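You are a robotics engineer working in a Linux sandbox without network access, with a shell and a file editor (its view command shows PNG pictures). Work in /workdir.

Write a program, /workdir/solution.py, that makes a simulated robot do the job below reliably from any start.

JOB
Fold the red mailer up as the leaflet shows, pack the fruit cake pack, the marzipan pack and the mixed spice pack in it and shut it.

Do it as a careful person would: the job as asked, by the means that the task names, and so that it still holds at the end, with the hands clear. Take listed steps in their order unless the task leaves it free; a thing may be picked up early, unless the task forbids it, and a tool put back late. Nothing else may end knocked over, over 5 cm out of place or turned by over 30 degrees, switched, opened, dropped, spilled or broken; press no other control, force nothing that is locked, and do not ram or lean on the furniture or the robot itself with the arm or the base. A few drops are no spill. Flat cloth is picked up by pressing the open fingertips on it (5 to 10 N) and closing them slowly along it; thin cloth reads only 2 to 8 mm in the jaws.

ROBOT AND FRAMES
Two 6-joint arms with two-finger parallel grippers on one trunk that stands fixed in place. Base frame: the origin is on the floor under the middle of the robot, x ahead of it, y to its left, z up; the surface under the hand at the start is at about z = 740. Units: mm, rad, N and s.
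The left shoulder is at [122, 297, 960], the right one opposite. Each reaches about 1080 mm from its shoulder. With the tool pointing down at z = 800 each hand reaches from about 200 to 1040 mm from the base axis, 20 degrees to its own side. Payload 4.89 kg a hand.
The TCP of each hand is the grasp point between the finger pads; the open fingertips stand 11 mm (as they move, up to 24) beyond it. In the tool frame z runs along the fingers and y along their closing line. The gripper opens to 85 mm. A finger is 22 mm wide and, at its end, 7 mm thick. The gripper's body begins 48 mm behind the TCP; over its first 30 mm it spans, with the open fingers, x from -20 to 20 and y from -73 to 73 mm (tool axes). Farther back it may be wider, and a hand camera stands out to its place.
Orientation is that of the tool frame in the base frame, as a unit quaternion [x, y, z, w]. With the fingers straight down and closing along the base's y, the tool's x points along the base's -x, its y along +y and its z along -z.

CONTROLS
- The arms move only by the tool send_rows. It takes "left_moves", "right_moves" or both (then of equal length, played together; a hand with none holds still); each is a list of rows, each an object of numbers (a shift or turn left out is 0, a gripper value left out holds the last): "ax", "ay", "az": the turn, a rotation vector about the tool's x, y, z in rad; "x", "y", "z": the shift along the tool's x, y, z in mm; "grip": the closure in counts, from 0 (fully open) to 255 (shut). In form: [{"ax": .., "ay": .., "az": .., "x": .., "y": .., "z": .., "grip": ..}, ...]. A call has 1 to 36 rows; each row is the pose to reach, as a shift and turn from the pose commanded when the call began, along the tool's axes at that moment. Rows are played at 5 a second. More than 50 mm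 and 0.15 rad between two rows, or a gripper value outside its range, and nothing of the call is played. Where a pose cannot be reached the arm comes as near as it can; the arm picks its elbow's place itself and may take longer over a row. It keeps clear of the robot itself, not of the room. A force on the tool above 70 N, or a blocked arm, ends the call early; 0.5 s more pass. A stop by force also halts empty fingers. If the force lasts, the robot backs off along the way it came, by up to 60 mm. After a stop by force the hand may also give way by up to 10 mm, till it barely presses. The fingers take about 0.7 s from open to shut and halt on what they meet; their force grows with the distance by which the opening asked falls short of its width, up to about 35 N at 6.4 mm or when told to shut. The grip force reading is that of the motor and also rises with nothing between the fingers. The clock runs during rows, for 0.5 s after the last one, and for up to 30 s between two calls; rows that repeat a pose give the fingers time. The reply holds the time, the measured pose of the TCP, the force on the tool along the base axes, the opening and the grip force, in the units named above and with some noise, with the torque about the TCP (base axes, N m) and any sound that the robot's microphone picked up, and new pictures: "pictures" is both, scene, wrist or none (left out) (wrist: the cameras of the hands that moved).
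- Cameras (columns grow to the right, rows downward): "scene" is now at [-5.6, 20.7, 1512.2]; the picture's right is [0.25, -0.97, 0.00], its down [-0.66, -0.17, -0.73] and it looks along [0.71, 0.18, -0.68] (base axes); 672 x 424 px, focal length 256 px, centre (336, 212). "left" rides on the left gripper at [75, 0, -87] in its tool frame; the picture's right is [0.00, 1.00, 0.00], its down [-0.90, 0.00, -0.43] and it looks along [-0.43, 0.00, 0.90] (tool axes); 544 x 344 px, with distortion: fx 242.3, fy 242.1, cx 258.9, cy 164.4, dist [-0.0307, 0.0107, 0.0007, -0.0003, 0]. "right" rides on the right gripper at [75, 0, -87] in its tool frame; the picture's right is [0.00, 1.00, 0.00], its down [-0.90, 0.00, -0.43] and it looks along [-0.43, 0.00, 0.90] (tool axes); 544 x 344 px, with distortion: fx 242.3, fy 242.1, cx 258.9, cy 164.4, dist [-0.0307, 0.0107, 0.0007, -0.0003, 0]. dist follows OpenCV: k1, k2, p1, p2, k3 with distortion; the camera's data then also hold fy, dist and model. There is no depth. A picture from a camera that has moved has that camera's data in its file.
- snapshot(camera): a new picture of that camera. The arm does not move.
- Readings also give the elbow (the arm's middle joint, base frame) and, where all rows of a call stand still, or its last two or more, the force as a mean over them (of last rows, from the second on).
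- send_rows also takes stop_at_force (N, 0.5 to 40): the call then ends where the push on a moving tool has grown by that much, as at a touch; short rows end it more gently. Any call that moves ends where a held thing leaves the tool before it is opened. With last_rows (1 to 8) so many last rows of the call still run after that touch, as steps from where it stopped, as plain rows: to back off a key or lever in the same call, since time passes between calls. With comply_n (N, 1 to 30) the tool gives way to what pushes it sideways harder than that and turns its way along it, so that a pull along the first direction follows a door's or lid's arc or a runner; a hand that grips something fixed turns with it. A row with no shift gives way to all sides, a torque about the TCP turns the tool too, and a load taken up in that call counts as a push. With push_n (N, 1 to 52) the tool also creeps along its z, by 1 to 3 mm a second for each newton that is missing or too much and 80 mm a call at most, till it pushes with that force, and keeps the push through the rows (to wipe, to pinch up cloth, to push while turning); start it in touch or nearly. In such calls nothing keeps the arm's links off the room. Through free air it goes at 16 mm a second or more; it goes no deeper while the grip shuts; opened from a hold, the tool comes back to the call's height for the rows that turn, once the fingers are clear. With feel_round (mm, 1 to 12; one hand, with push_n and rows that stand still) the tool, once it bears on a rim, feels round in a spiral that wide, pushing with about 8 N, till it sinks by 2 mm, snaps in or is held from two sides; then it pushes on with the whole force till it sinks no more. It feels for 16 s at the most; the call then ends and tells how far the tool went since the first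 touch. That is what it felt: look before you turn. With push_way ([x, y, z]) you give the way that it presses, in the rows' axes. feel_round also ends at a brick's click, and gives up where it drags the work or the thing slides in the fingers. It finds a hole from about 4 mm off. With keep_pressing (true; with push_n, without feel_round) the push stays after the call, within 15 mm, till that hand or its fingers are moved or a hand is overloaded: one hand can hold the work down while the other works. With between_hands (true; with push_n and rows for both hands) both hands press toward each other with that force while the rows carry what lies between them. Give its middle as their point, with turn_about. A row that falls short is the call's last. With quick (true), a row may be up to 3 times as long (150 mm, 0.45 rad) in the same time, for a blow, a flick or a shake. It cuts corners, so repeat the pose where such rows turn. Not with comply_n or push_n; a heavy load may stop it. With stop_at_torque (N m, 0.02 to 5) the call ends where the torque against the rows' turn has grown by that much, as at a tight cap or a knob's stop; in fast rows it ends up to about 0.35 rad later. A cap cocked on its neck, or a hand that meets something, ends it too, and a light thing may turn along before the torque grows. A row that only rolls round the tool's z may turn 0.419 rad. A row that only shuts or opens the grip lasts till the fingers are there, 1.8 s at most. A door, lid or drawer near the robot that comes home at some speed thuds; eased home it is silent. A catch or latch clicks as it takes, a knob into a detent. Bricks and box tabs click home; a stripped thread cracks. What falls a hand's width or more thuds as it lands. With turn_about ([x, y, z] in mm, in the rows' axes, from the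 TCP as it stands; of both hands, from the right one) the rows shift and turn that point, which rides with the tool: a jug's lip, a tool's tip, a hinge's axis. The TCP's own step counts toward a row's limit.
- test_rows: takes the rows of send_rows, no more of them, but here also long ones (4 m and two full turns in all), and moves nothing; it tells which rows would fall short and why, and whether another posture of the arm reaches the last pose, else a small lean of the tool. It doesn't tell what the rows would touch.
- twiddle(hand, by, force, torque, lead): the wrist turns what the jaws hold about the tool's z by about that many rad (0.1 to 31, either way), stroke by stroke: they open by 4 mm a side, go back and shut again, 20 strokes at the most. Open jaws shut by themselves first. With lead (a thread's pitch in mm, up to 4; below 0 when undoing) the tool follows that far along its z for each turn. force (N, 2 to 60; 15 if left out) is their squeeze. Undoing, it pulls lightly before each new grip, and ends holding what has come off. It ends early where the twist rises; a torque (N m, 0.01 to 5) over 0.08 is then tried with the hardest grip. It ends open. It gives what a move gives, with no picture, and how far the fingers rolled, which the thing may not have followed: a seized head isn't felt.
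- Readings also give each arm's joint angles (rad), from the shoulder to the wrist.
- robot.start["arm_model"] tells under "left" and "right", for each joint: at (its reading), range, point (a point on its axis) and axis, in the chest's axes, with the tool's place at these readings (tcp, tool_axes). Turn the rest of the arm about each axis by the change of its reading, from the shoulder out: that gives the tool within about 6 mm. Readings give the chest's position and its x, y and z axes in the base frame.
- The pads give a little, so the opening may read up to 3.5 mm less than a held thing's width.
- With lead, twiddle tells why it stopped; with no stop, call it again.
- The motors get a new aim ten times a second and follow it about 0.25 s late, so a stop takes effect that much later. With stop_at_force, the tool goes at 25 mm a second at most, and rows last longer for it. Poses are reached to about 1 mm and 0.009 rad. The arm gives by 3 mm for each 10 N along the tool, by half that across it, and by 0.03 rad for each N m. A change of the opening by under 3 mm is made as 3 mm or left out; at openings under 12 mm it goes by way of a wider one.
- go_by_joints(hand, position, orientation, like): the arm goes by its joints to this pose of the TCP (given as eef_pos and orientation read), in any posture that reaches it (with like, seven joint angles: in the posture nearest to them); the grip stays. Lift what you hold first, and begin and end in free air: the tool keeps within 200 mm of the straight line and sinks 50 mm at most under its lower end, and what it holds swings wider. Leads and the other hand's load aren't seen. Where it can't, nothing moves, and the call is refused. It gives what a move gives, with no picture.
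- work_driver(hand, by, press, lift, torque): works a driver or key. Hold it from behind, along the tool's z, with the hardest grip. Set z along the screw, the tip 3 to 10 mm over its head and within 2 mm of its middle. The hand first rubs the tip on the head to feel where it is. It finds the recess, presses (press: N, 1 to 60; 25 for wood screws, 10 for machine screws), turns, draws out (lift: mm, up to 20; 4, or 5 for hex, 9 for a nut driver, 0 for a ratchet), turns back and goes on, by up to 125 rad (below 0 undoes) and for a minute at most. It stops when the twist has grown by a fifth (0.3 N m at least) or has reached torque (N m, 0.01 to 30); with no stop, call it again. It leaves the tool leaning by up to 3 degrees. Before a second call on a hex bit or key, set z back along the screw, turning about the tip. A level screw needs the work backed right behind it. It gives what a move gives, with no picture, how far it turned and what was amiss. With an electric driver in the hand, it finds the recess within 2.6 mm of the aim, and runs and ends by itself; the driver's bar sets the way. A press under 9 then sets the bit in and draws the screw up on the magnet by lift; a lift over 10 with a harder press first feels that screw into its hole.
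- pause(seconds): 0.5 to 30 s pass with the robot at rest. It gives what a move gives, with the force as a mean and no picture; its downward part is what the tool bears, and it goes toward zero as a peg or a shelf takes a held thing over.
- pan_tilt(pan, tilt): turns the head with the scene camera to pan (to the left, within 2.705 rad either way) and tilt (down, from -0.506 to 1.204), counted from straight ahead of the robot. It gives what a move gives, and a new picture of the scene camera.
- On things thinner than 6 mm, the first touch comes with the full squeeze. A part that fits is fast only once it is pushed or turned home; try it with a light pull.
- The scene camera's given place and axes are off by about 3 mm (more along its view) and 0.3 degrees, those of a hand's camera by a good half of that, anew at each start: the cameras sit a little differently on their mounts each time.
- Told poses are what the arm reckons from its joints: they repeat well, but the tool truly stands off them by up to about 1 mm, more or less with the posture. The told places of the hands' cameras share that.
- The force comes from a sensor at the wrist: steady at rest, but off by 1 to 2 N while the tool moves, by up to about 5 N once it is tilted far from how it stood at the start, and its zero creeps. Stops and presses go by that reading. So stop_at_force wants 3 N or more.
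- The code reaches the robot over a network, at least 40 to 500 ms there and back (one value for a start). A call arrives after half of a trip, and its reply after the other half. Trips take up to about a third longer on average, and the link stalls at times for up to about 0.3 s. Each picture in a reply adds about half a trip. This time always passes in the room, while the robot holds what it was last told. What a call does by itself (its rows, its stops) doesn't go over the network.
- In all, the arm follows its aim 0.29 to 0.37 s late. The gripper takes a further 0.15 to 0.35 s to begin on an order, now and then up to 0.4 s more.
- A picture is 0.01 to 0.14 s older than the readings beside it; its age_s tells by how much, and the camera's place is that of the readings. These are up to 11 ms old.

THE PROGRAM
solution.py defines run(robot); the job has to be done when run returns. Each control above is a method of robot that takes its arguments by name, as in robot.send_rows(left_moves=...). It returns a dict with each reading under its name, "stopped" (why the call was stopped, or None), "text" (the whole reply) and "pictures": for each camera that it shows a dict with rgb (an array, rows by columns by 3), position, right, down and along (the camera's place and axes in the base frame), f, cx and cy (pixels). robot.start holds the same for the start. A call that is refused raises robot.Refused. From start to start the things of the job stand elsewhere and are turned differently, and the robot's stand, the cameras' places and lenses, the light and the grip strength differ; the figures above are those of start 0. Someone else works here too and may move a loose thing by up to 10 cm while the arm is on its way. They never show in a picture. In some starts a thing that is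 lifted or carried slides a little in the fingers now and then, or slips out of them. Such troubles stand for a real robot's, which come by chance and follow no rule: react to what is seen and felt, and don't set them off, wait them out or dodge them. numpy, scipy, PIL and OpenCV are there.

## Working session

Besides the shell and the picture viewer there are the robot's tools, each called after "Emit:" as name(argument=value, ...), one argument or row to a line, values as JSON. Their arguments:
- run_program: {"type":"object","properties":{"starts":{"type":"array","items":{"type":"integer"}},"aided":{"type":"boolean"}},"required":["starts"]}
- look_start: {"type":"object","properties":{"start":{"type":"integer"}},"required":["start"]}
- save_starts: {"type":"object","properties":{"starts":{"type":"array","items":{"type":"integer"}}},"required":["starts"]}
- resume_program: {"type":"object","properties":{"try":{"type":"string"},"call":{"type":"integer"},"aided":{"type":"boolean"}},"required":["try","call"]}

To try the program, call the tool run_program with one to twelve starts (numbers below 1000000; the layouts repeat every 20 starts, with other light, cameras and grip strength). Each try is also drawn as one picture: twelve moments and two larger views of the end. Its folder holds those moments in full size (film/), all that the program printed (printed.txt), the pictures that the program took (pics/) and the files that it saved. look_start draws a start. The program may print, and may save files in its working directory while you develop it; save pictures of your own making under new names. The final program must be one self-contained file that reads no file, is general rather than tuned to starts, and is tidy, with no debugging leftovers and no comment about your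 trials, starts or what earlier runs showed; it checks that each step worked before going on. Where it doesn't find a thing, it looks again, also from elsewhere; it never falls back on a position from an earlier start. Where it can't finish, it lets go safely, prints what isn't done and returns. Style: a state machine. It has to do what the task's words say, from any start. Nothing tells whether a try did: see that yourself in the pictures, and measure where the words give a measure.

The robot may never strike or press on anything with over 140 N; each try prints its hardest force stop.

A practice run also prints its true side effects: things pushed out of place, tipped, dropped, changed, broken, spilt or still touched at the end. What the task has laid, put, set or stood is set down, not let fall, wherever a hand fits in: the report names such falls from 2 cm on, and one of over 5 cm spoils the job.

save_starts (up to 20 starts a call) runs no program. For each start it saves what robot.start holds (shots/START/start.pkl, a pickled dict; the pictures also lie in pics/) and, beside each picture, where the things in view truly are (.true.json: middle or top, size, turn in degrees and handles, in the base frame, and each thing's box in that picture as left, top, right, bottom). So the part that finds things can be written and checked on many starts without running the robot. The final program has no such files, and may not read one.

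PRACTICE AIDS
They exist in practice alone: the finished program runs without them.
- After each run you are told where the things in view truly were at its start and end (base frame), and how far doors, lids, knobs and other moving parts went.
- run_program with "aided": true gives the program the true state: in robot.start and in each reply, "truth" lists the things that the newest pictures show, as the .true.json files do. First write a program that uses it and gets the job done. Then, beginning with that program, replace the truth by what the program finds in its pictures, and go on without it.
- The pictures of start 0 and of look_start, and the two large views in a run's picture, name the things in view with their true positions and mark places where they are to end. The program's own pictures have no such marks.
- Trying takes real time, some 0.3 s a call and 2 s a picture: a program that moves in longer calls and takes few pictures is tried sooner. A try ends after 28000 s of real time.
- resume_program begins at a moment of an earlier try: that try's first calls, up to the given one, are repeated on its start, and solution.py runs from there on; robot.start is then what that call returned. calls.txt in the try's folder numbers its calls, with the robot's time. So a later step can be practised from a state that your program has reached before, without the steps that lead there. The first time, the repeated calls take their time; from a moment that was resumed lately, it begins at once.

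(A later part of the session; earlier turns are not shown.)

```bash
cd /workdir; ls src dev runs; wc -l src/* dev/*.py
```

```text
dev:
aid.py
base.py
dbg.py
e1.py
e10.py
e11.py
e12.py
e13.py
e14.py
e15.py
e2.py
e3.py
e4.py
e5.py
e6.py
e7.py
e8.py
e9.py
kin.py
loc.py
mk.sh
mont.py
p.sh
plans.py
sim.py
t0.py
t1.py
t2.py
t3.py
t4.py
vis.py
w1.py

runs:
002_start1
003_start3
004_start12
005_start12
006_start12
007_start12
008_start12
009_start12
010_start12
011_start12
012_start3
013_start9
014_start9
015_start9
016_start9
017_start9
018_start9
019_start9
020_start9
021_start9
022_start9
023_start9
024_start9
025_start9
026_start9

src:
a_rig.py
b_model.py
d_fold.py
e_pack.py
  234 src/a_rig.py
   97 src/b_model.py
  227 src/d_fold.py
   42 src/e_pack.py
   33 dev/aid.py
   82 dev/base.py
   30 dev/dbg.py
   16 dev/e1.py
   10 dev/e10.py
   10 dev/e11.py
    7 dev/e12.py
   15 dev/e13.py
   15 dev/e14.py
   15 dev/e15.py
   17 dev/e2.py
   11 dev/e3.py
   18 dev/e4.py
   24 dev/e5.py
   23 dev/e6.py
   21 dev/e7.py
   23 dev/e8.py
   25 dev/e9.py
   25 dev/kin.py
    3 dev/loc.py
   11 dev/mont.py
   12 dev/plans.py
  219 dev/sim.py
   15 dev/t0.py
   11 dev/t1.py
   11 dev/t2.py
    9 dev/t3.py
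    7 dev/t4.py
   24 dev/vis.py
   64 dev/w1.py
 1406 total
```

```bash
cd /workdir; cat src/a_rig.py src/b_model.py
```

```text
import cv2
import numpy as np
from scipy.spatial.transform import Rotation

HANDS = ("left", "right")
UP = np.array([0.0, 0.0, 1.0])
TIP = 23.5      # the shut fingertips stand this far beyond the TCP
FACE = 11.0     # half the width of a finger
BACK = 7.0      # thickness of a fingertip
SHUT, OPEN = 255.0, 0.0


class Trouble(Exception):
    """A step did not work and cannot be put right."""


def vec(*parts):
    return np.array(parts, float)


def unit(v):
    v = np.asarray(v, float)
    return v / np.linalg.norm(v)


def wrap(angle, period=360.0):
    return (angle + period / 2) % period - period / 2


def heading(angle):
    return vec(np.cos(np.radians(angle)), np.sin(np.radians(angle)), 0.0)


def bearing(v):
    return float(np.degrees(np.arctan2(v[1], v[0])))


def turn(axis, angle):
    x, y, z = unit(axis)
    cross = np.array([[0.0, -z, y], [z, 0.0, -x], [-y, x, 0.0]])
    return np.eye(3) + np.sin(np.radians(angle)) * cross + (1.0 - np.cos(np.radians(angle))) * cross @ cross


def turn_between(first, second):
    return Rotation.from_matrix(first.T @ second).as_rotvec()


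def tool(camera, lean=None, tilt=0.0):
    """Tool axes: fingers down with the camera towards `camera`, then tilted so that the wrist goes towards `lean`."""
    x = unit([camera[0], camera[1], 0.0])
    axes = np.column_stack([x, np.cross(-UP, x), -UP])
    return axes if lean is None else turn(np.cross(UP, lean), tilt) @ axes


def other(hand):
    return "right" if hand == "left" else "left"


def side_of(hand):
    return 1.0 if hand == "right" else -1.0


def counts(width):
    return float(np.clip(255.0 * (1.0 - width / 85.0), OPEN, SHUT))


class Pose:
    """Where the shut fingertips are to be, the tool's axes and, if it is to change, the grip."""

    def __init__(self, tip, axes, grip=None):
        self.tip, self.axes, self.grip = np.array(tip, float), axes, grip

    @property
    def tcp(self):
        return self.tip - TIP * self.axes[:, 2]

    def moved(self, shift):
        return Pose(self.tip + shift, self.axes, self.grip)

    def backed(self, distance):
        return self.moved(-distance * self.axes[:, 2])

    def gripping(self, grip):
        return Pose(self.tip, self.axes, grip)

    def turned(self, point, axis, angle):
        rotation = turn(axis, angle)
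        return Pose(point + rotation @ (self.tip - point), rotation @ self.axes, self.grip)

    def towards(self, goal, share):
        swing = Rotation.from_rotvec(turn_between(self.axes, goal.axes) * share).as_matrix()
        return Pose(self.tip + (goal.tip - self.tip) * share, self.axes @ swing, goal.grip)


class Arm:
    """Joint model of one arm, used to tell what it can reach."""

    def __init__(self, model, chest):
        joints = [i for i, (low, high) in enumerate(model["range"]) if high > low]
        self.joints = joints
        self.zero = np.array(model["at"])[joints]
        self.limits = np.array(model["range"])[joints]
        self.points = np.array(model["point"])[joints] + chest
        self.spins = np.array([unit(model["axis"][i]) for i in joints])
        self.tcp = np.array(model["tcp"]) + chest
        self.axes = Rotation.from_matrix(np.array(model["tool_axes"]).T).as_matrix()
        self.foot = self.points[0] * vec(1, 1, 0)

    def forward(self, angles):
        rotation, shift, points, spins = np.eye(3), np.zeros(3), [], []
        steps = Rotation.from_rotvec(self.spins * (angles - self.zero)[:, None]).as_matrix()
        for point, spin, step in zip(self.points, self.spins, steps):
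            points.append(rotation @ point + shift)
            spins.append(rotation @ spin)
            shift = shift + rotation @ (point - step @ point)
            rotation = rotation @ step
        return rotation @ self.tcp + shift, rotation @ self.axes, np.array(points), np.array(spins)

    def solve(self, pose):
        """Joint angles for a pose, or None if there are none."""
        angles = self.zero.copy()
        limits = self.limits.copy()
        limits[-1] = (-9.0, 9.0)
        for _ in range(40):
            tcp, axes, points, spins = self.forward(angles)
            error = np.r_[pose.tcp - tcp, 300 * Rotation.from_matrix(pose.axes @ axes.T).as_rotvec()]
            if np.linalg.norm(error) < 0.3:
                angles[-1] = wrap(angles[-1], 2 * np.pi)
                return angles
            jacobian = np.vstack([np.cross(spins, tcp - points).T, 300 * spins.T])
            step = jacobian.T @ np.linalg.solve(jacobian @ jacobian.T + 25 * np.eye(6), error)
            angles = np.clip(angles + step * min(1.0, 0.4 / np.abs(step).max()), *limits.T)
        return None

    def reaches(self, pose, bend=0.3):
        angles = self.solve(pose)
        return angles is not None and angles[2] > bend and abs(angles[-1]) < self.limits[-1, 1] - 0.12


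class Rig:
    """Moves the hands through poses given in the base frame."""

    def __init__(self, robot):
        self.robot = robot
        self.reply = robot.start
        chest = np.array(robot.start["chest position"], float)
        self.arm = {hand: Arm(robot.start["arm_model"][hand], chest) for hand in HANDS}
        self.aim = {hand: self.measured(hand) for hand in HANDS}

    def measured(self, hand):
        axes = Rotation.from_quat(self.reply[hand + "_orientation"]).as_matrix()
        return Pose(np.array(self.reply[hand + "_eef_pos"]) + TIP * axes[:, 2], axes)

    def force(self, hand):
        return np.array(self.reply[hand + "_ft_force"], float)

    def width(self, hand):
        return float(self.reply[hand + "_gripper_width"])

    def trim(self, hand):
        """Corrects the record of the commanded pose of a hand that is at rest in free air."""
        aim, now = self.aim[hand], self.measured(hand)
        self.aim[hand] = Pose(now.tip if np.linalg.norm(now.tip - aim.tip) > 1.5 else aim.tip,
                              now.axes if np.linalg.norm(turn_between(aim.axes, now.axes)) > 0.007 else aim.axes)

    def _row(self, hand, pose):
        start = self.aim[hand]
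        values = np.r_[start.axes.T @ (pose.tcp - start.tcp), turn_between(start.axes, pose.axes)]
        row = {name: float(value) for name, value in zip(("x", "y", "z", "ax", "ay", "az"), values)}
        if pose.grip is not None:
            row["grip"] = pose.grip
        return row

    def _rows(self, paths, step, swing):
        rows = []
        now = {hand: self.aim[hand] for hand in paths}
        for index in range(max(len(path) for path in paths.values())):
            goal = {hand: path[min(index, len(path) - 1)] for hand, path in paths.items()}
            count = max(max(np.linalg.norm(goal[hand].tip - now[hand].tip) / step,
                            np.linalg.norm(turn_between(now[hand].axes, goal[hand].axes)) / swing)
                        for hand in paths)
            count = max(1, int(np.ceil(count - 1e-6)))
            rows += [{hand: now[hand].towards(goal[hand], k / count) for hand in paths} for k in range(1, count + 1)]
            now = goal
        return rows

    def play(self, paths, step=45.0, swing=0.14, dwell=0, pictures=None, **options):
        """Plays a list of poses for each hand. Tells whether the end was reached without a stop."""
        rows = self._rows(paths, step, swing)
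        rows += rows[-1:] * dwell
        while rows:
            count = 0
            while count < min(36, len(rows)) and all(
                    np.linalg.norm(turn_between(self.aim[hand].axes, rows[count][hand].axes)) < 2.8 for hand in paths):
                count += 1
            part, rows = rows[:count], rows[count:]
            call = {hand + "_moves": [self._row(hand, row[hand]) for row in part] for hand in paths}
            if pictures and not rows:
                call["pictures"] = pictures
            self.reply = self.robot.send_rows(**call, **options)
            if self.reply["stopped"] or "out of reach" in self.reply["text"]:
                self.aim = {hand: self.measured(hand) for hand in HANDS}
                return False
            for hand in paths:
                last = part[-1][hand]
                self.aim[hand] = Pose(self.measured(hand).tip if "push_n" in options else last.tip, last.axes)
        return True

    def push(self, hand, way, force, *poses, **options):
        """Goes through the poses, or stands still, while pushing that way with that force."""
        way = (self.aim[hand].axes.T @ way).tolist()
        return self.move(hand, *(poses or [self.aim[hand]]), push_n=force, push_way=way, **options)

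    def move(self, hand, *poses, **options):
        return self.play({hand: poses}, **options)

    def reach(self, hand, *poses, **options):
        """Goes through poses that end in free air."""
        arrived = self.move(hand, *poses, **options)
        self.trim(hand)
        return arrived

    def route(self, hand, goal, height):
        """Poses that lead over that height to the goal, rolling the way that the wrist allows."""
        arm, now = self.arm[hand], self.aim[hand]
        first, last = (pose.moved(UP * max(0.0, height - pose.tip[2])) for pose in (now, goal))
        path = [first.gripping(goal.grip), last, goal]
        ends = [arm.solve(pose) for pose in (first, last)]
        if all(angles is not None for angles in ends) and abs(ends[0][-1] - ends[1][-1]) > 2.0:
            path.insert(1, Pose((first.tip + last.tip) / 2, arm.forward(np.mean(ends, axis=0))[1]))
        return path

    def wait(self, seconds):
        self.reply = self.robot.pause(seconds=seconds)


def mirrored(outline):
    return outline + [(-u, v) for u, v in outline[::-1]]


def blank_panels():
    """The flat mailer: for each panel its parent, a point on its crease, the crease's axis and its outline.

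    u runs along the front wall to the right, v from the middle of the base towards the lid.
    """
    panels = {
        "base": (None, (0, 0), (1, 0), mirrored([(93.4, -58.9), (93.4, 58.9)])),
        "front wall": ("base", (0, -58.9), (-1, 0), mirrored([(90, -116.2), (90, -58.9)])),
        "back wall": ("base", (0, 58.9), (1, 0), mirrored([(90, 58.9), (90, 117)])),
        "lid": ("back wall", (0, 117), (1, 0), mirrored([(82, 117), (82, 231.6)])),
        "tuck flap": ("lid", (0, 231.6), (1, 0), mirrored([(76, 231.6), (76, 268), (71, 279), (60, 283.5)])),
    }
    right_half = {
        "front ear": ("front wall", [(90, -62), (143.5, -62), (143.5, -98.5), (119, -112), (90, -114.2)]),
        "back ear": ("back wall", [(90, 62), (143.5, 62), (143.5, 99), (119, 112.5), (90, 115)]),
        "outer wall": ("base", [(93.4, -60), (151.5, -60), (151.5, 60), (93.4, 60)]),
        "wall top": ("outer wall", [(151.5, -56), (158.2, -56), (158.2, 56), (151.5, 56)]),
        "inner wall": ("wall top", [(158.2, -55.7), (212.7, -53), (212.7, 53), (158.2, 55.7)]),
        "lid wing": ("lid", [(82, 120), (94, 124), (108, 136), (120, 152), (129.5, 168), (129.5, 208), (82, 225)]),
    }
    for side, sign in (("right ", 1), ("left ", -1)):
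        for name, (parent, outline) in right_half.items():
            panels[side + name] = (side + parent if parent in right_half else parent,
                                   (sign * outline[0][0], 0), (0, -sign), [(sign * u, v) for u, v in outline])
    return panels


PANELS = blank_panels()
CARD = 3.0
HALF_LENGTH, HALF_WIDTH, WALL_HEIGHT = 93.4, 58.9, 58.1


class Mailer:
    """The mailer's place on the table and how far each crease is folded, in degrees."""

    def __init__(self, centre, yaw, folds=None):
        self.centre, self.yaw = np.array(centre, float), yaw
        self.folds = dict.fromkeys(PANELS, 0.0) | (folds or {})
        self.axes = turn(UP, yaw)

    def placed(self, centre, yaw):
        return Mailer(centre, yaw, self.folds)

    def folded(self, folds):
        return Mailer(self.centre, self.yaw, self.folds | folds)

    def at(self, u, v, height=0.0):
        return self.centre + self.axes @ vec(u, v, height)

    def way(self, u, v):
        return self.axes @ unit([u, v, 0.0])

    def frame(self, name):
        """Rotation and shift that take a panel from the flat blank to its place."""
        parent, point, axis, _ = PANELS[name]
        if parent is None:
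            return self.axes, self.centre + UP * CARD / 2
        rotation, shift = self.frame(parent)
        point, fold = vec(*point, 0.0), turn([*axis, 0.0], self.folds[name])
        return rotation @ fold, shift + rotation @ (point - fold @ point)

    def point(self, name, u, v):
        rotation, shift = self.frame(name)
        return shift + rotation @ vec(u, v, 0.0)

    def outline(self, name):
        rotation, shift = self.frame(name)
        return np.array(PANELS[name][3]) @ rotation[:, :2].T + shift

    def touching(self, name, u, v, axes, gap=0.0):
        """Pose in which the shut fingertips touch the outside of a panel at that point of the blank."""
        outside = -self.frame(name)[0][:, 2]
        reach = FACE * abs(axes[:, 0] @ outside) + BACK * abs(axes[:, 1] @ outside)
        return Pose(self.point(name, u, v) + outside * (CARD / 2 + reach + gap), axes)


CAKE, MARZIPAN, SPICE = "fruit cake pack", "marzipan pack", "mixed spice pack"
PACK_SIZES = {CAKE: (96.0, 44.0, 30.0), MARZIPAN: (72.0, 34.0, 18.0), SPICE: (56.0, 36.0, 20.0)}


class Pack:
    """A pack, with the middle of its underside and the bearing of its length."""

    def __init__(self, name, foot, yaw):
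        self.name, self.foot, self.yaw = name, np.array(foot, float), yaw
        self.size = PACK_SIZES[name]
        self.radius = np.hypot(*self.size[:2]) / 2

    def corners(self):
        signs = np.array([(u, v, w) for w in (0, 1) for u, v in ((1, 1), (1, -1), (-1, -1), (-1, 1))])
        return self.foot + (signs * self.size * vec(0.5, 0.5, 1.0)) @ turn(UP, self.yaw).T
```

```bash
cd /workdir; cat src/d_fold.py src/e_pack.py
```

```text
FRONT_FACING = -79.0    # the mailer's yaw at which both arms get at it alike


def own_side(hand):
    return heading(FRONT_FACING) * side_of(hand)


def leaning(way, tilt):
    """Tool axes that lean out that way, with the camera on the upper side."""
    return tool(-way, way, tilt)


def arc(length, out, angle):
    return length * (out * np.cos(np.radians(angle)) + UP * np.sin(np.radians(angle)))


class Folder:
    """The moves that fold the mailer."""

    def ready(self, hand):
        home = unit((self.rig.arm[hand].foot - self.box.centre) * vec(1, 1, 0))
        for share in np.linspace(0.0, 1.0, 6):
            out = unit(own_side(hand) * (1 - share) + home * share)
            pose = Pose(self.box.centre + out * 210 + UP * 220, leaning(out, 40), SHUT)
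            if self.rig.arm[hand].reaches(pose, 0.6):
                break
        return pose

    def stand_back(self, *hands):
        self.rig.play({hand: self.rig.route(hand, self.ready(hand), self.box.centre[2] + 200) for hand in hands})

    def holding(self, hand, box, u, v, tilt=40.0):
        for swing in (0, 15, 30):
            out = turn(UP, -swing * side_of(hand)) @ own_side(hand)
            pose = Pose(box.at(u, v, CARD + FACE * np.sin(np.radians(tilt))), leaning(out, tilt), SHUT)
            if self.rig.arm[hand].reaches(pose, 0.5):
                return pose
        return None

    def hold(self, hand, pose, force):
        """Presses the base of the mailer to the table."""
        self.rig.reach(hand, pose.backed(130).moved(UP * 20), pose.moved(UP * 20), pose.moved(UP * 4))
        self.rig.push(hand, -UP, force, keep_pressing=True, dwell=1)

    def let_go(self, hand):
        self.rig.reach(hand, self.rig.aim[hand].moved(UP * 35), step=20)
        self.rig.reach(hand, self.rig.aim[hand].backed(130))

    def upright(self, hand, point, out):
        """Fingers straight down with a flat side towards a flap's edge, the camera outwards if the wrist allows it."""
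        for camera in (out, -out):
            if self.rig.arm[hand].reaches(Pose(point, tool(camera))):
                return tool(camera)
        return None

    def prise(self, hand, hinge, out, length, axes, force):
        """Lifts a flat flap by the friction on its edge until its crease takes a set, and comes down before the edge."""
        rig = self.rig
        start = Pose(hinge + out * (length + FACE + 6), axes, SHUT)
        rig.reach(hand, *rig.route(hand, start.moved(UP * 15), hinge[2] + 120), start.moved(UP * 3))
        rig.push(hand, -UP, 5, dwell=3)

        start = rig.aim[hand].moved(UP * 0.6)
        rig.move(hand, start)
        rig.push(hand, -out, force, dwell=8)

        for low, high in ((0, 12), (12, 32), (32, 54)):
            now = rig.aim[hand].moved(-arc(length, out, low))
            rig.push(hand, -arc(1.0, out, low * 1.4), force,
                     *[now.moved(arc(length, out, angle)) for angle in np.linspace(low, high, 7)[1:]])
            pass
        rig.reach(hand, Pose((*start.tip[:2], rig.aim[hand].tip[2]), axes).moved(out * 8), start.moved(UP * 12 + out * 8))

    def wall_worker(self, box, v):
        return "right" if box.way(0, v) @ own_side("right") > 0 else "left"

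    def fold_front_wall(self):
        rig, box = self.rig, self.box
        hand = self.wall_worker(box, -1)
        out = box.way(0, -1)
        side = box.way(1, 0) @ own_side(hand)
        sign = 1.0 if side > 0 else -1.0
        axes = self.upright(hand, box.at(0, -135), out)
        self.hold(other(hand), self.holding(other(hand), box, -22 * sign, 30, 45), 35)
        self.prise(hand, box.at(-22 * sign, -HALF_WIDTH), out, 57.3, axes, 16)
        self.note("set")
        hinge = box.at(40 * side, -HALF_WIDTH)
        line = [(66, 3), (54, 3), (47, 14), (38, 24), (20, 34), (0, 38)]
        path = [Pose(hinge + out * (ahead + FACE) + UP * height, axes) for ahead, height in line]
        bend = [box.folded({"front wall": angle}).point("front wall", 40 * side, -HALF_WIDTH - 44) for angle in (105, 122, 140, 158)]
        path += [Pose(point + out * (FACE + 1) + UP, axes) for point in bend]
        rig.move(hand, *path, step=15)
        rig.wait(4.0)
        self.note("over")
        rig.move(hand, *path[-2:-7:-1], path[-6].moved(out * 15 + UP * 60))
        self.let_go(other(hand))

    def carry(self, hand, centre, yaw):
        """Takes the mailer by its front wall, slides it to another place and turns it there, clear of the table."""
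        rig, box = self.rig, self.box
        turning = wrap(yaw - box.yaw)
        stages = [box.placed(centre, box.yaw + turning * k / 8) for k in range(9)]

        def pinch(stage, sign, tilt=0.0, lift=0.0):
            pose = Pose(stage.at(0, -HALF_WIDTH, 18), tool(stage.way(sign, 0)))
            return pose.turned(stage.at(0, -HALF_WIDTH), stage.way(1, 0), tilt).moved(UP * lift)

        for sign in (1, -1):
            path = ([pinch(box, sign), pinch(box, sign, 0, 1), pinch(stages[0], sign, 0, 1)]
                    + [pinch(stage, sign, 24, 9) for stage in stages] + [pinch(stages[-1], sign, 8, 3), pinch(stages[-1], sign)])
            rolls = [rig.arm[hand].solve(pose) for pose in path]
            if all(rig.arm[hand].reaches(pose) for pose in path) and np.abs(np.diff(np.array(rolls)[:, -1])).max() < 2:
                break
        else:
            return False
        above = path[0].moved(box.way(0, -1) * 4).gripping(counts(45))
        rig.reach(hand, *rig.route(hand, above.moved(UP * 70), box.centre[2] + 240))
        rig.move(hand, above.moved(UP * 20), path[0])
        rig.move(hand, path[0].gripping(SHUT), dwell=4)
        self.note("pinched")
        rig.move(hand, *path[1:4], step=25, swing=0.11)
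        self.note("lifted")
        rig.move(hand, *path[4:], step=25, swing=0.11)
        self.note("carried")
        away = path[-1].moved(stages[-1].way(0, -1) * 4).gripping(counts(40))
        rig.move(hand, path[-1].gripping(counts(40)), away, away, away.moved(UP * 80))
        self.box = stages[-1]
        return True

    def wing_lift(self, hand, box):
        """Poses in which the side of the fingertips lifts the lid by the edge of a wing."""
        side, path = side_of(hand), []
        axes = tool(box.way(side, 0), box.way(side, 0), 45)
        for angle in range(-6, 104, 6):
            bent = box.folded({"back wall": angle})
            edge, along = bent.point(hand + " lid wing", side * 129.5, 196), bent.frame("lid")[0][:, 1]
            below = unit(np.cross(along, axes[:, 2])) * -side
            clear = FACE * abs(axes[:, 0] @ below) + BACK * abs(axes[:, 1] @ below) + CARD / 2
            path.append(Pose(edge + below * clear, axes, SHUT).backed(min(angle, 30) / 6 - 25))
        return path

    def fold_back_wall(self, hand):
        """Starts the fold at the lid wing that hangs over the table's edge, then presses the wall over from behind."""
        rig, box = self.rig, self.box
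        out, aside = box.way(0, 1), box.way(side_of(hand), 0)
        self.hold(other(hand), self.holding(other(hand), box, 0, -3, 31), 35)
        lift = self.wing_lift(hand, box)
        rig.reach(hand, *rig.route(hand, lift[0].moved(aside * 45), box.centre[2] + 150))
        self.fine(hand, lift, step=15)
        rig.wait(2.0)
        self.note("started")
        axes = tool(out, out, 45)
        path = [box.folded({"back wall": angle}).touching("back wall", 0, HALF_WIDTH + radius, axes)
                for angle, radius in BACK_PATH]
        corner = Pose(box.at(side_of(hand) * 170, 290, 100), tool(unit(out + aside), unit(out + aside), 45))
        rig.reach(hand, *lift[-2:6:-1], lift[7].moved(aside * 50), corner, Pose(box.at(0, 290, 90), axes), step=30)
        self.fine(hand, path, step=12)
        rig.wait(4.0)
        self.note("over")
        rig.reach(hand, *path[-2:-6:-1], path[-5].moved(out * 45), path[-5].moved(out * 150 + UP * 40), step=25)
        self.let_go(other(hand))

    def fold_ear(self, hand, end):
        """Folds an ear well past square, so that it springs back to square."""
        rig, box, side = self.rig, self.box, side_of(hand)
        ear, wall, sign = f"{hand} {end} ear", f"{end} wall", 1.0 if end == "back" else -1.0
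        rest = box.folds[wall]
        path = []
        for angle, wall_angle, tilt, swing in EAR_PATH:
            axes = leaning(turn(UP, -swing * side * (end == "back")) @ box.way(side, 0), tilt)
            bent = box.folded({ear: angle, wall: rest + wall_angle})
            path.append(bent.touching(ear, side * 131, sign * (HALF_WIDTH + 22), axes))
        outside = path[0].moved(box.way(0, sign) * 34 - box.way(side, 0) * 6)
        rig.reach(hand, outside.moved(box.way(side, 0) * 60 + UP * 70), outside.moved(box.way(side, 0) * 25), outside)
        self.fine(hand, path, step=15)
        rig.wait(4.0)
        self.note(ear + " over")
        rig.move(hand, *path[-2:2:-1], path[3].moved(box.way(side, 0) * 50 + UP * 20), step=25)

    def raise_side(self, hand):
        """Stands an outer wall up against the ears."""
        rig, box, side = self.rig, self.box, side_of(hand)
        out, hinge = box.way(side, 0), box.at(side * HALF_LENGTH, 0)
        self.prise(hand, hinge + out * WALL_HEIGHT, out, 61.2, tool(-out), 11)
        self.note("set")
        self.raise_side2(hand)

    def raise_side2(self, hand):
        rig, box, side = self.rig, self.box, side_of(hand)
        out, hinge = box.way(side, 0), box.at(side * HALF_LENGTH, 0, CARD / 2)
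        axes = leaning(out, 45)
        path = [Pose(hinge + out * ahead + UP * 8, axes) for ahead in (140, 89)]
        path += [Pose(hinge + arc(82, out, angle) - axes[:, 0] * FACE, axes) for angle in range(24, 106, 9)]
        rig.reach(hand, path[0])
        self.fine(hand, path[1:], step=9)
        rig.wait(2.0)
        self.note("raised")
        rig.move(hand, *path[-2:-6:-1], path[-5].moved(out * 35), path[-5].moved(out * 70 + UP * 60), step=25)

    def roll_side(self, hand):
        """Rolls an inner wall over the ears with one finger while the other comes down outside the outer wall."""
        rig, box, side = self.rig, self.box, side_of(hand)
        opening = 46.0
        axes = tool(box.way(0, -1))

        def at(inner_pad, height):
            return Pose(box.at(side * (inner_pad + opening / 2), 0, height - 2), axes, counts(opening))

        rig.reach(hand, *rig.route(hand, at(205, 62), box.centre[2] + 200))
        self.fine(hand, [at(*point) for point in ROLL_PATH], step=12)
        self.note("rolled")
        self.let_go(other(hand))
        low = ROLL_PATH[-1][1] - 2
        rig.move(hand, *[Pose(box.at(side * (96 - width / 2), 0, low + 2), axes, counts(width)) for width in (38, 30, 22, 14)])
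        self.note("closing")
        rig.move(hand, Pose(box.at(side * 90, 0, low + 3), axes, SHUT), dwell=4)
        self.note("pinched")
        rig.move(hand, rig.aim[hand].gripping(counts(32)), dwell=2)
        rig.move(hand, rig.aim[hand].moved(UP * 100))


BACK_PATH = ((34, 192), (50, 185), (62, 150), (74, 105), (86, 60), (98, 46), (112, 46), (126, 46), (141, 46), (158, 46))
ROLL_PATH = ((175, 70), (150, 85), (125, 96), (100, 100), (80, 96), (64, 86), (54, 74), (51, 62), (51, 48), (51, 32), (51, 14))
EAR_PATH = ((0, 0, 45, 0), (25, 5, 45, 0), (50, 8, 45, 0), (75, 8, 42, 5), (100, 4, 38, 10), (120, -3, 34, 15),
            (140, -7, 30, 20), (158, -9, 28, 22))


class Grasp:
    """A way to hold a pack: where the camera points seen from its length, the tilt towards the camera, the height."""

    def __init__(self, camera, tilt, height):
        self.camera, self.tilt, self.height = camera, tilt, height

    def span(self, pack):
        return pack.size[1] if self.camera % 180 == 0 else pack.size[0]

    def pose(self, pack):
        """The pose in which the fingertips, which draw back as they open, stand beside the pack."""
        camera = heading(pack.yaw + self.camera)
        axes = tool(camera, camera, self.tilt)
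        height = self.height + FACE * abs(np.sin(np.radians(self.tilt)))
        tips = pack.foot + UP * height - camera * np.tan(np.radians(self.tilt)) * (pack.size[2] - height) / 2
        return Pose(tips + axes[:, 2] * draw_back(self.span(pack)), axes)


def draw_back(width):
    """How far the fingertips stand behind their shut place at this opening."""
    return 57.2 - np.sqrt(57.5 ** 2 - (width / 2 - 5.5) ** 2)


class Packer:
    """The moves that handle the packs."""

    def take(self, hand, pack, grasp):
        rig, pose, span = self.rig, grasp.pose(pack), grasp.span(pack)
        pose = pose.gripping(counts(span + 30))
        rig.move(hand, *rig.route(hand, pose.moved(UP * 60), pack.foot[2] + 150), pose.moved(UP * 25))
        rig.move(hand, pose, step=15)
        rig.move(hand, pose.gripping(counts(span - 3.5)), dwell=4)
        self.note(f"took {rig.width(hand)}")

    def put(self, hand, pack, grasp, height):
        rig, pose, span = self.rig, grasp.pose(pack), grasp.span(pack)
        rig.move(hand, *rig.route(hand, pose.moved(UP * 12), pose.tip[2] + height), step=30)
        rig.move(hand, pose.moved(UP * 0.5), step=6)
        rig.move(hand, pose.gripping(counts(span + 7)), dwell=3)
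        rig.move(hand, pose.moved(UP * 90))
```

```bash
cd /workdir; cat dev/dbg.py dev/e14.py dev/t4.py dev/loc.py dev/mk.sh dev/e10.py
```

```text
class Dev(Folder,Packer):
    def __init__(s,robot):
        s.rig=Rig(robot); s.robot=robot; s.box=Mailer((0,0,740),0); s.packs={}; s.see(); np.set_printoptions(precision=1,suppress=True)
    def truth(s): return {t['name']:t for t in s.rig.reply['truth']}
    def see(s):
        T=s.truth()
        if 'red mailer' in T:
            m=T['red mailer']; s.box=s.box.placed(vec(*m['centre'][:2],740),m['yaw'])
        s.box=s.box.folded({k[11:]:t['now'] for k,t in T.items() if 'now' in t and 'mailer' in k})
        for n in PACK_SIZES:
            if n in T: s.packs[n]=Pack(n,vec(*T[n]['centre'])-UP*PACK_SIZES[n][2]/2,T[n]['yaw'])
    def park(s,name,x,y):
        for k in range(2):
            p=s.packs[name]
            g=min((Grasp(c,0,5) for c in(0,180)),key=lambda g:np.cos(np.radians(p.yaw+g.camera)))
            s.rig.move('left',*s.rig.route('left',g.pose(p).moved(UP*(150-60*k)),900)); s.see()
        p=s.packs[name]; s.take('left',p,g); s.put('left',Pack(name,(x,y,740),180-g.camera),g,35); s.see()
    def note(s,tag):
        if type(s.robot).__name__=='Sim': return s.robot.note(tag)
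        r=s.rig.reply; T=s.truth(); m=T.get('red mailer',{})
        an=' '.join(f"{k[11:].replace('left ','L').replace('right ','R').replace(' wall','').replace('wall ','').replace(' ','').replace('ontear','e').replace('ackear','e')}={t['now']:.0f}" for k,t in sorted(T.items()) if abs(t.get('now',0)-s.last.get(k,0))>1.5 and 'now' in t and not s.last.update({k:t['now']}))
        ex=[l[:110] for l in r['text'].split('\n') if not l.startswith(('left_','right_','chest','head','time_s','left joints','right joints','stops so'))]
        pl=f"{[round(x) for x in m.get('centre',[])]} {m.get('yaw')} {m.get('tilt') or ''}"; pl,s.pl=('' if pl==getattr(s,'pl','') else pl),pl
        print(f"[{tag}] {r['time_s']:.0f}",pl,an,'F',s.rig.force('left').round().astype(int),s.rig.force('right').round().astype(int),ex or '')
    FINE=False; last={}
    def fine(s,hand,path,**kw):
        if not s.FINE: return s.rig.move(hand,*path,**kw)
        for i,p in enumerate(path): s.rig.move(hand,p,**kw); s.note(f'.{i}')
def run(robot):
    j=Dev(robot); rig=j.rig
    j.fold_front_wall(); rig.move('right',Pose((520,-250,1000),leaning(vec(0,-1,0),30))); j.see(); j.note('front')
    W=vec(690,160,740)
    j.carry('left',W,40); j.see(); j.stand_back('left','right'); j.see(); j.note('moved')
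    j.fold_back_wall(); j.see(); j.stand_back('left'); j.see(); j.note('back')
    j.carry('right',W,FRONT_FACING); j.see(); j.stand_back('left','right'); j.see(); j.note('moved')
    j.hold('left',j.holding('left',j.box,-25,0),20)
    j.fold_ear('right','back'); j.note('e'); j.see(); j.fold_ear('right','front'); j.note('e'); j.let_go('left')
    j.hold('right',j.holding('right',j.box,25,0,35),25); j.see()
    j.fold_ear('left','back'); j.note('e'); j.fold_ear('left','front'); j.see(); j.note('ears')
    j.raise_side('left'); j.let_go('right');j.note('x'); j.see()
    j.hold('left',j.holding('left',j.box,-25,0,35),25)
    j.raise_side('right'); j.note('x'); j.see()
    j.FINE=True; j.roll_side('right'); j.note('x')
exec(open('dev/loc.py').read())
s=Sim(9,(774,333),180,rest={'front wall':84}); j=Dev(s); j.stand_back('left'); j.rig.move('right',Pose((520,-250,1000),leaning(vec(0,-1,0),30)))
W=vec(690,160,740)
print(j.carry('left',W,165)); j.stand_back('left','right'); j.see(); j.note('moved'); s.frames=[]; j.FINE=True
j.fold_back_wall('right'); j.note('x'); j.FINE=False
s.sheet('v1.png',[(1,0,-.1)],cols=6,last=18,scale=.55,W=260,H=220,centre=(0,80,130))
j.stand_back('right'); j.see(); print(j.carry('left',W,FRONT_FACING)); j.note('x')
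import sys,time,glob; sys.path.insert(0,'/workdir/dev')
from sim import Sim
for _f in sorted(glob.glob('/workdir/src/*.py'))+['/workdir/dev/dbg.py']: exec(compile(open(_f).read(),_f,'exec'))
#!/bin/bash
# mk.sh file... : solution.py = sources + dev hooks + the given dev files
cd /workdir; cat src/*.py dev/dbg.py "$@" > solution.py
def run(robot):
    j=Dev(robot); rig=j.rig
    rig.move('right',Pose((450,-450,1050),tool(vec(-1,0,0))))
    j.park(SPICE,650,-260); j.park(MARZIPAN,650,-190)
    j.stand_back('left'); j.stand_back('right'); j.see(); j.note('ready')
    j.fold_front_wall(); rig.move('right',Pose((520,-250,1000),leaning(vec(0,-1,0),30))); j.see(); j.note('front')
    W=vec(690,160,740)
    print(j.carry('left',W,40)); j.stand_back('left','right'); j.see(); j.note('moved')
    j.fold_back_wall(); j.stand_back('left'); j.see(); j.note('back')
    print(j.carry('right',W,FRONT_FACING)); j.stand_back('left','right'); j.see(); j.note('moved')
```

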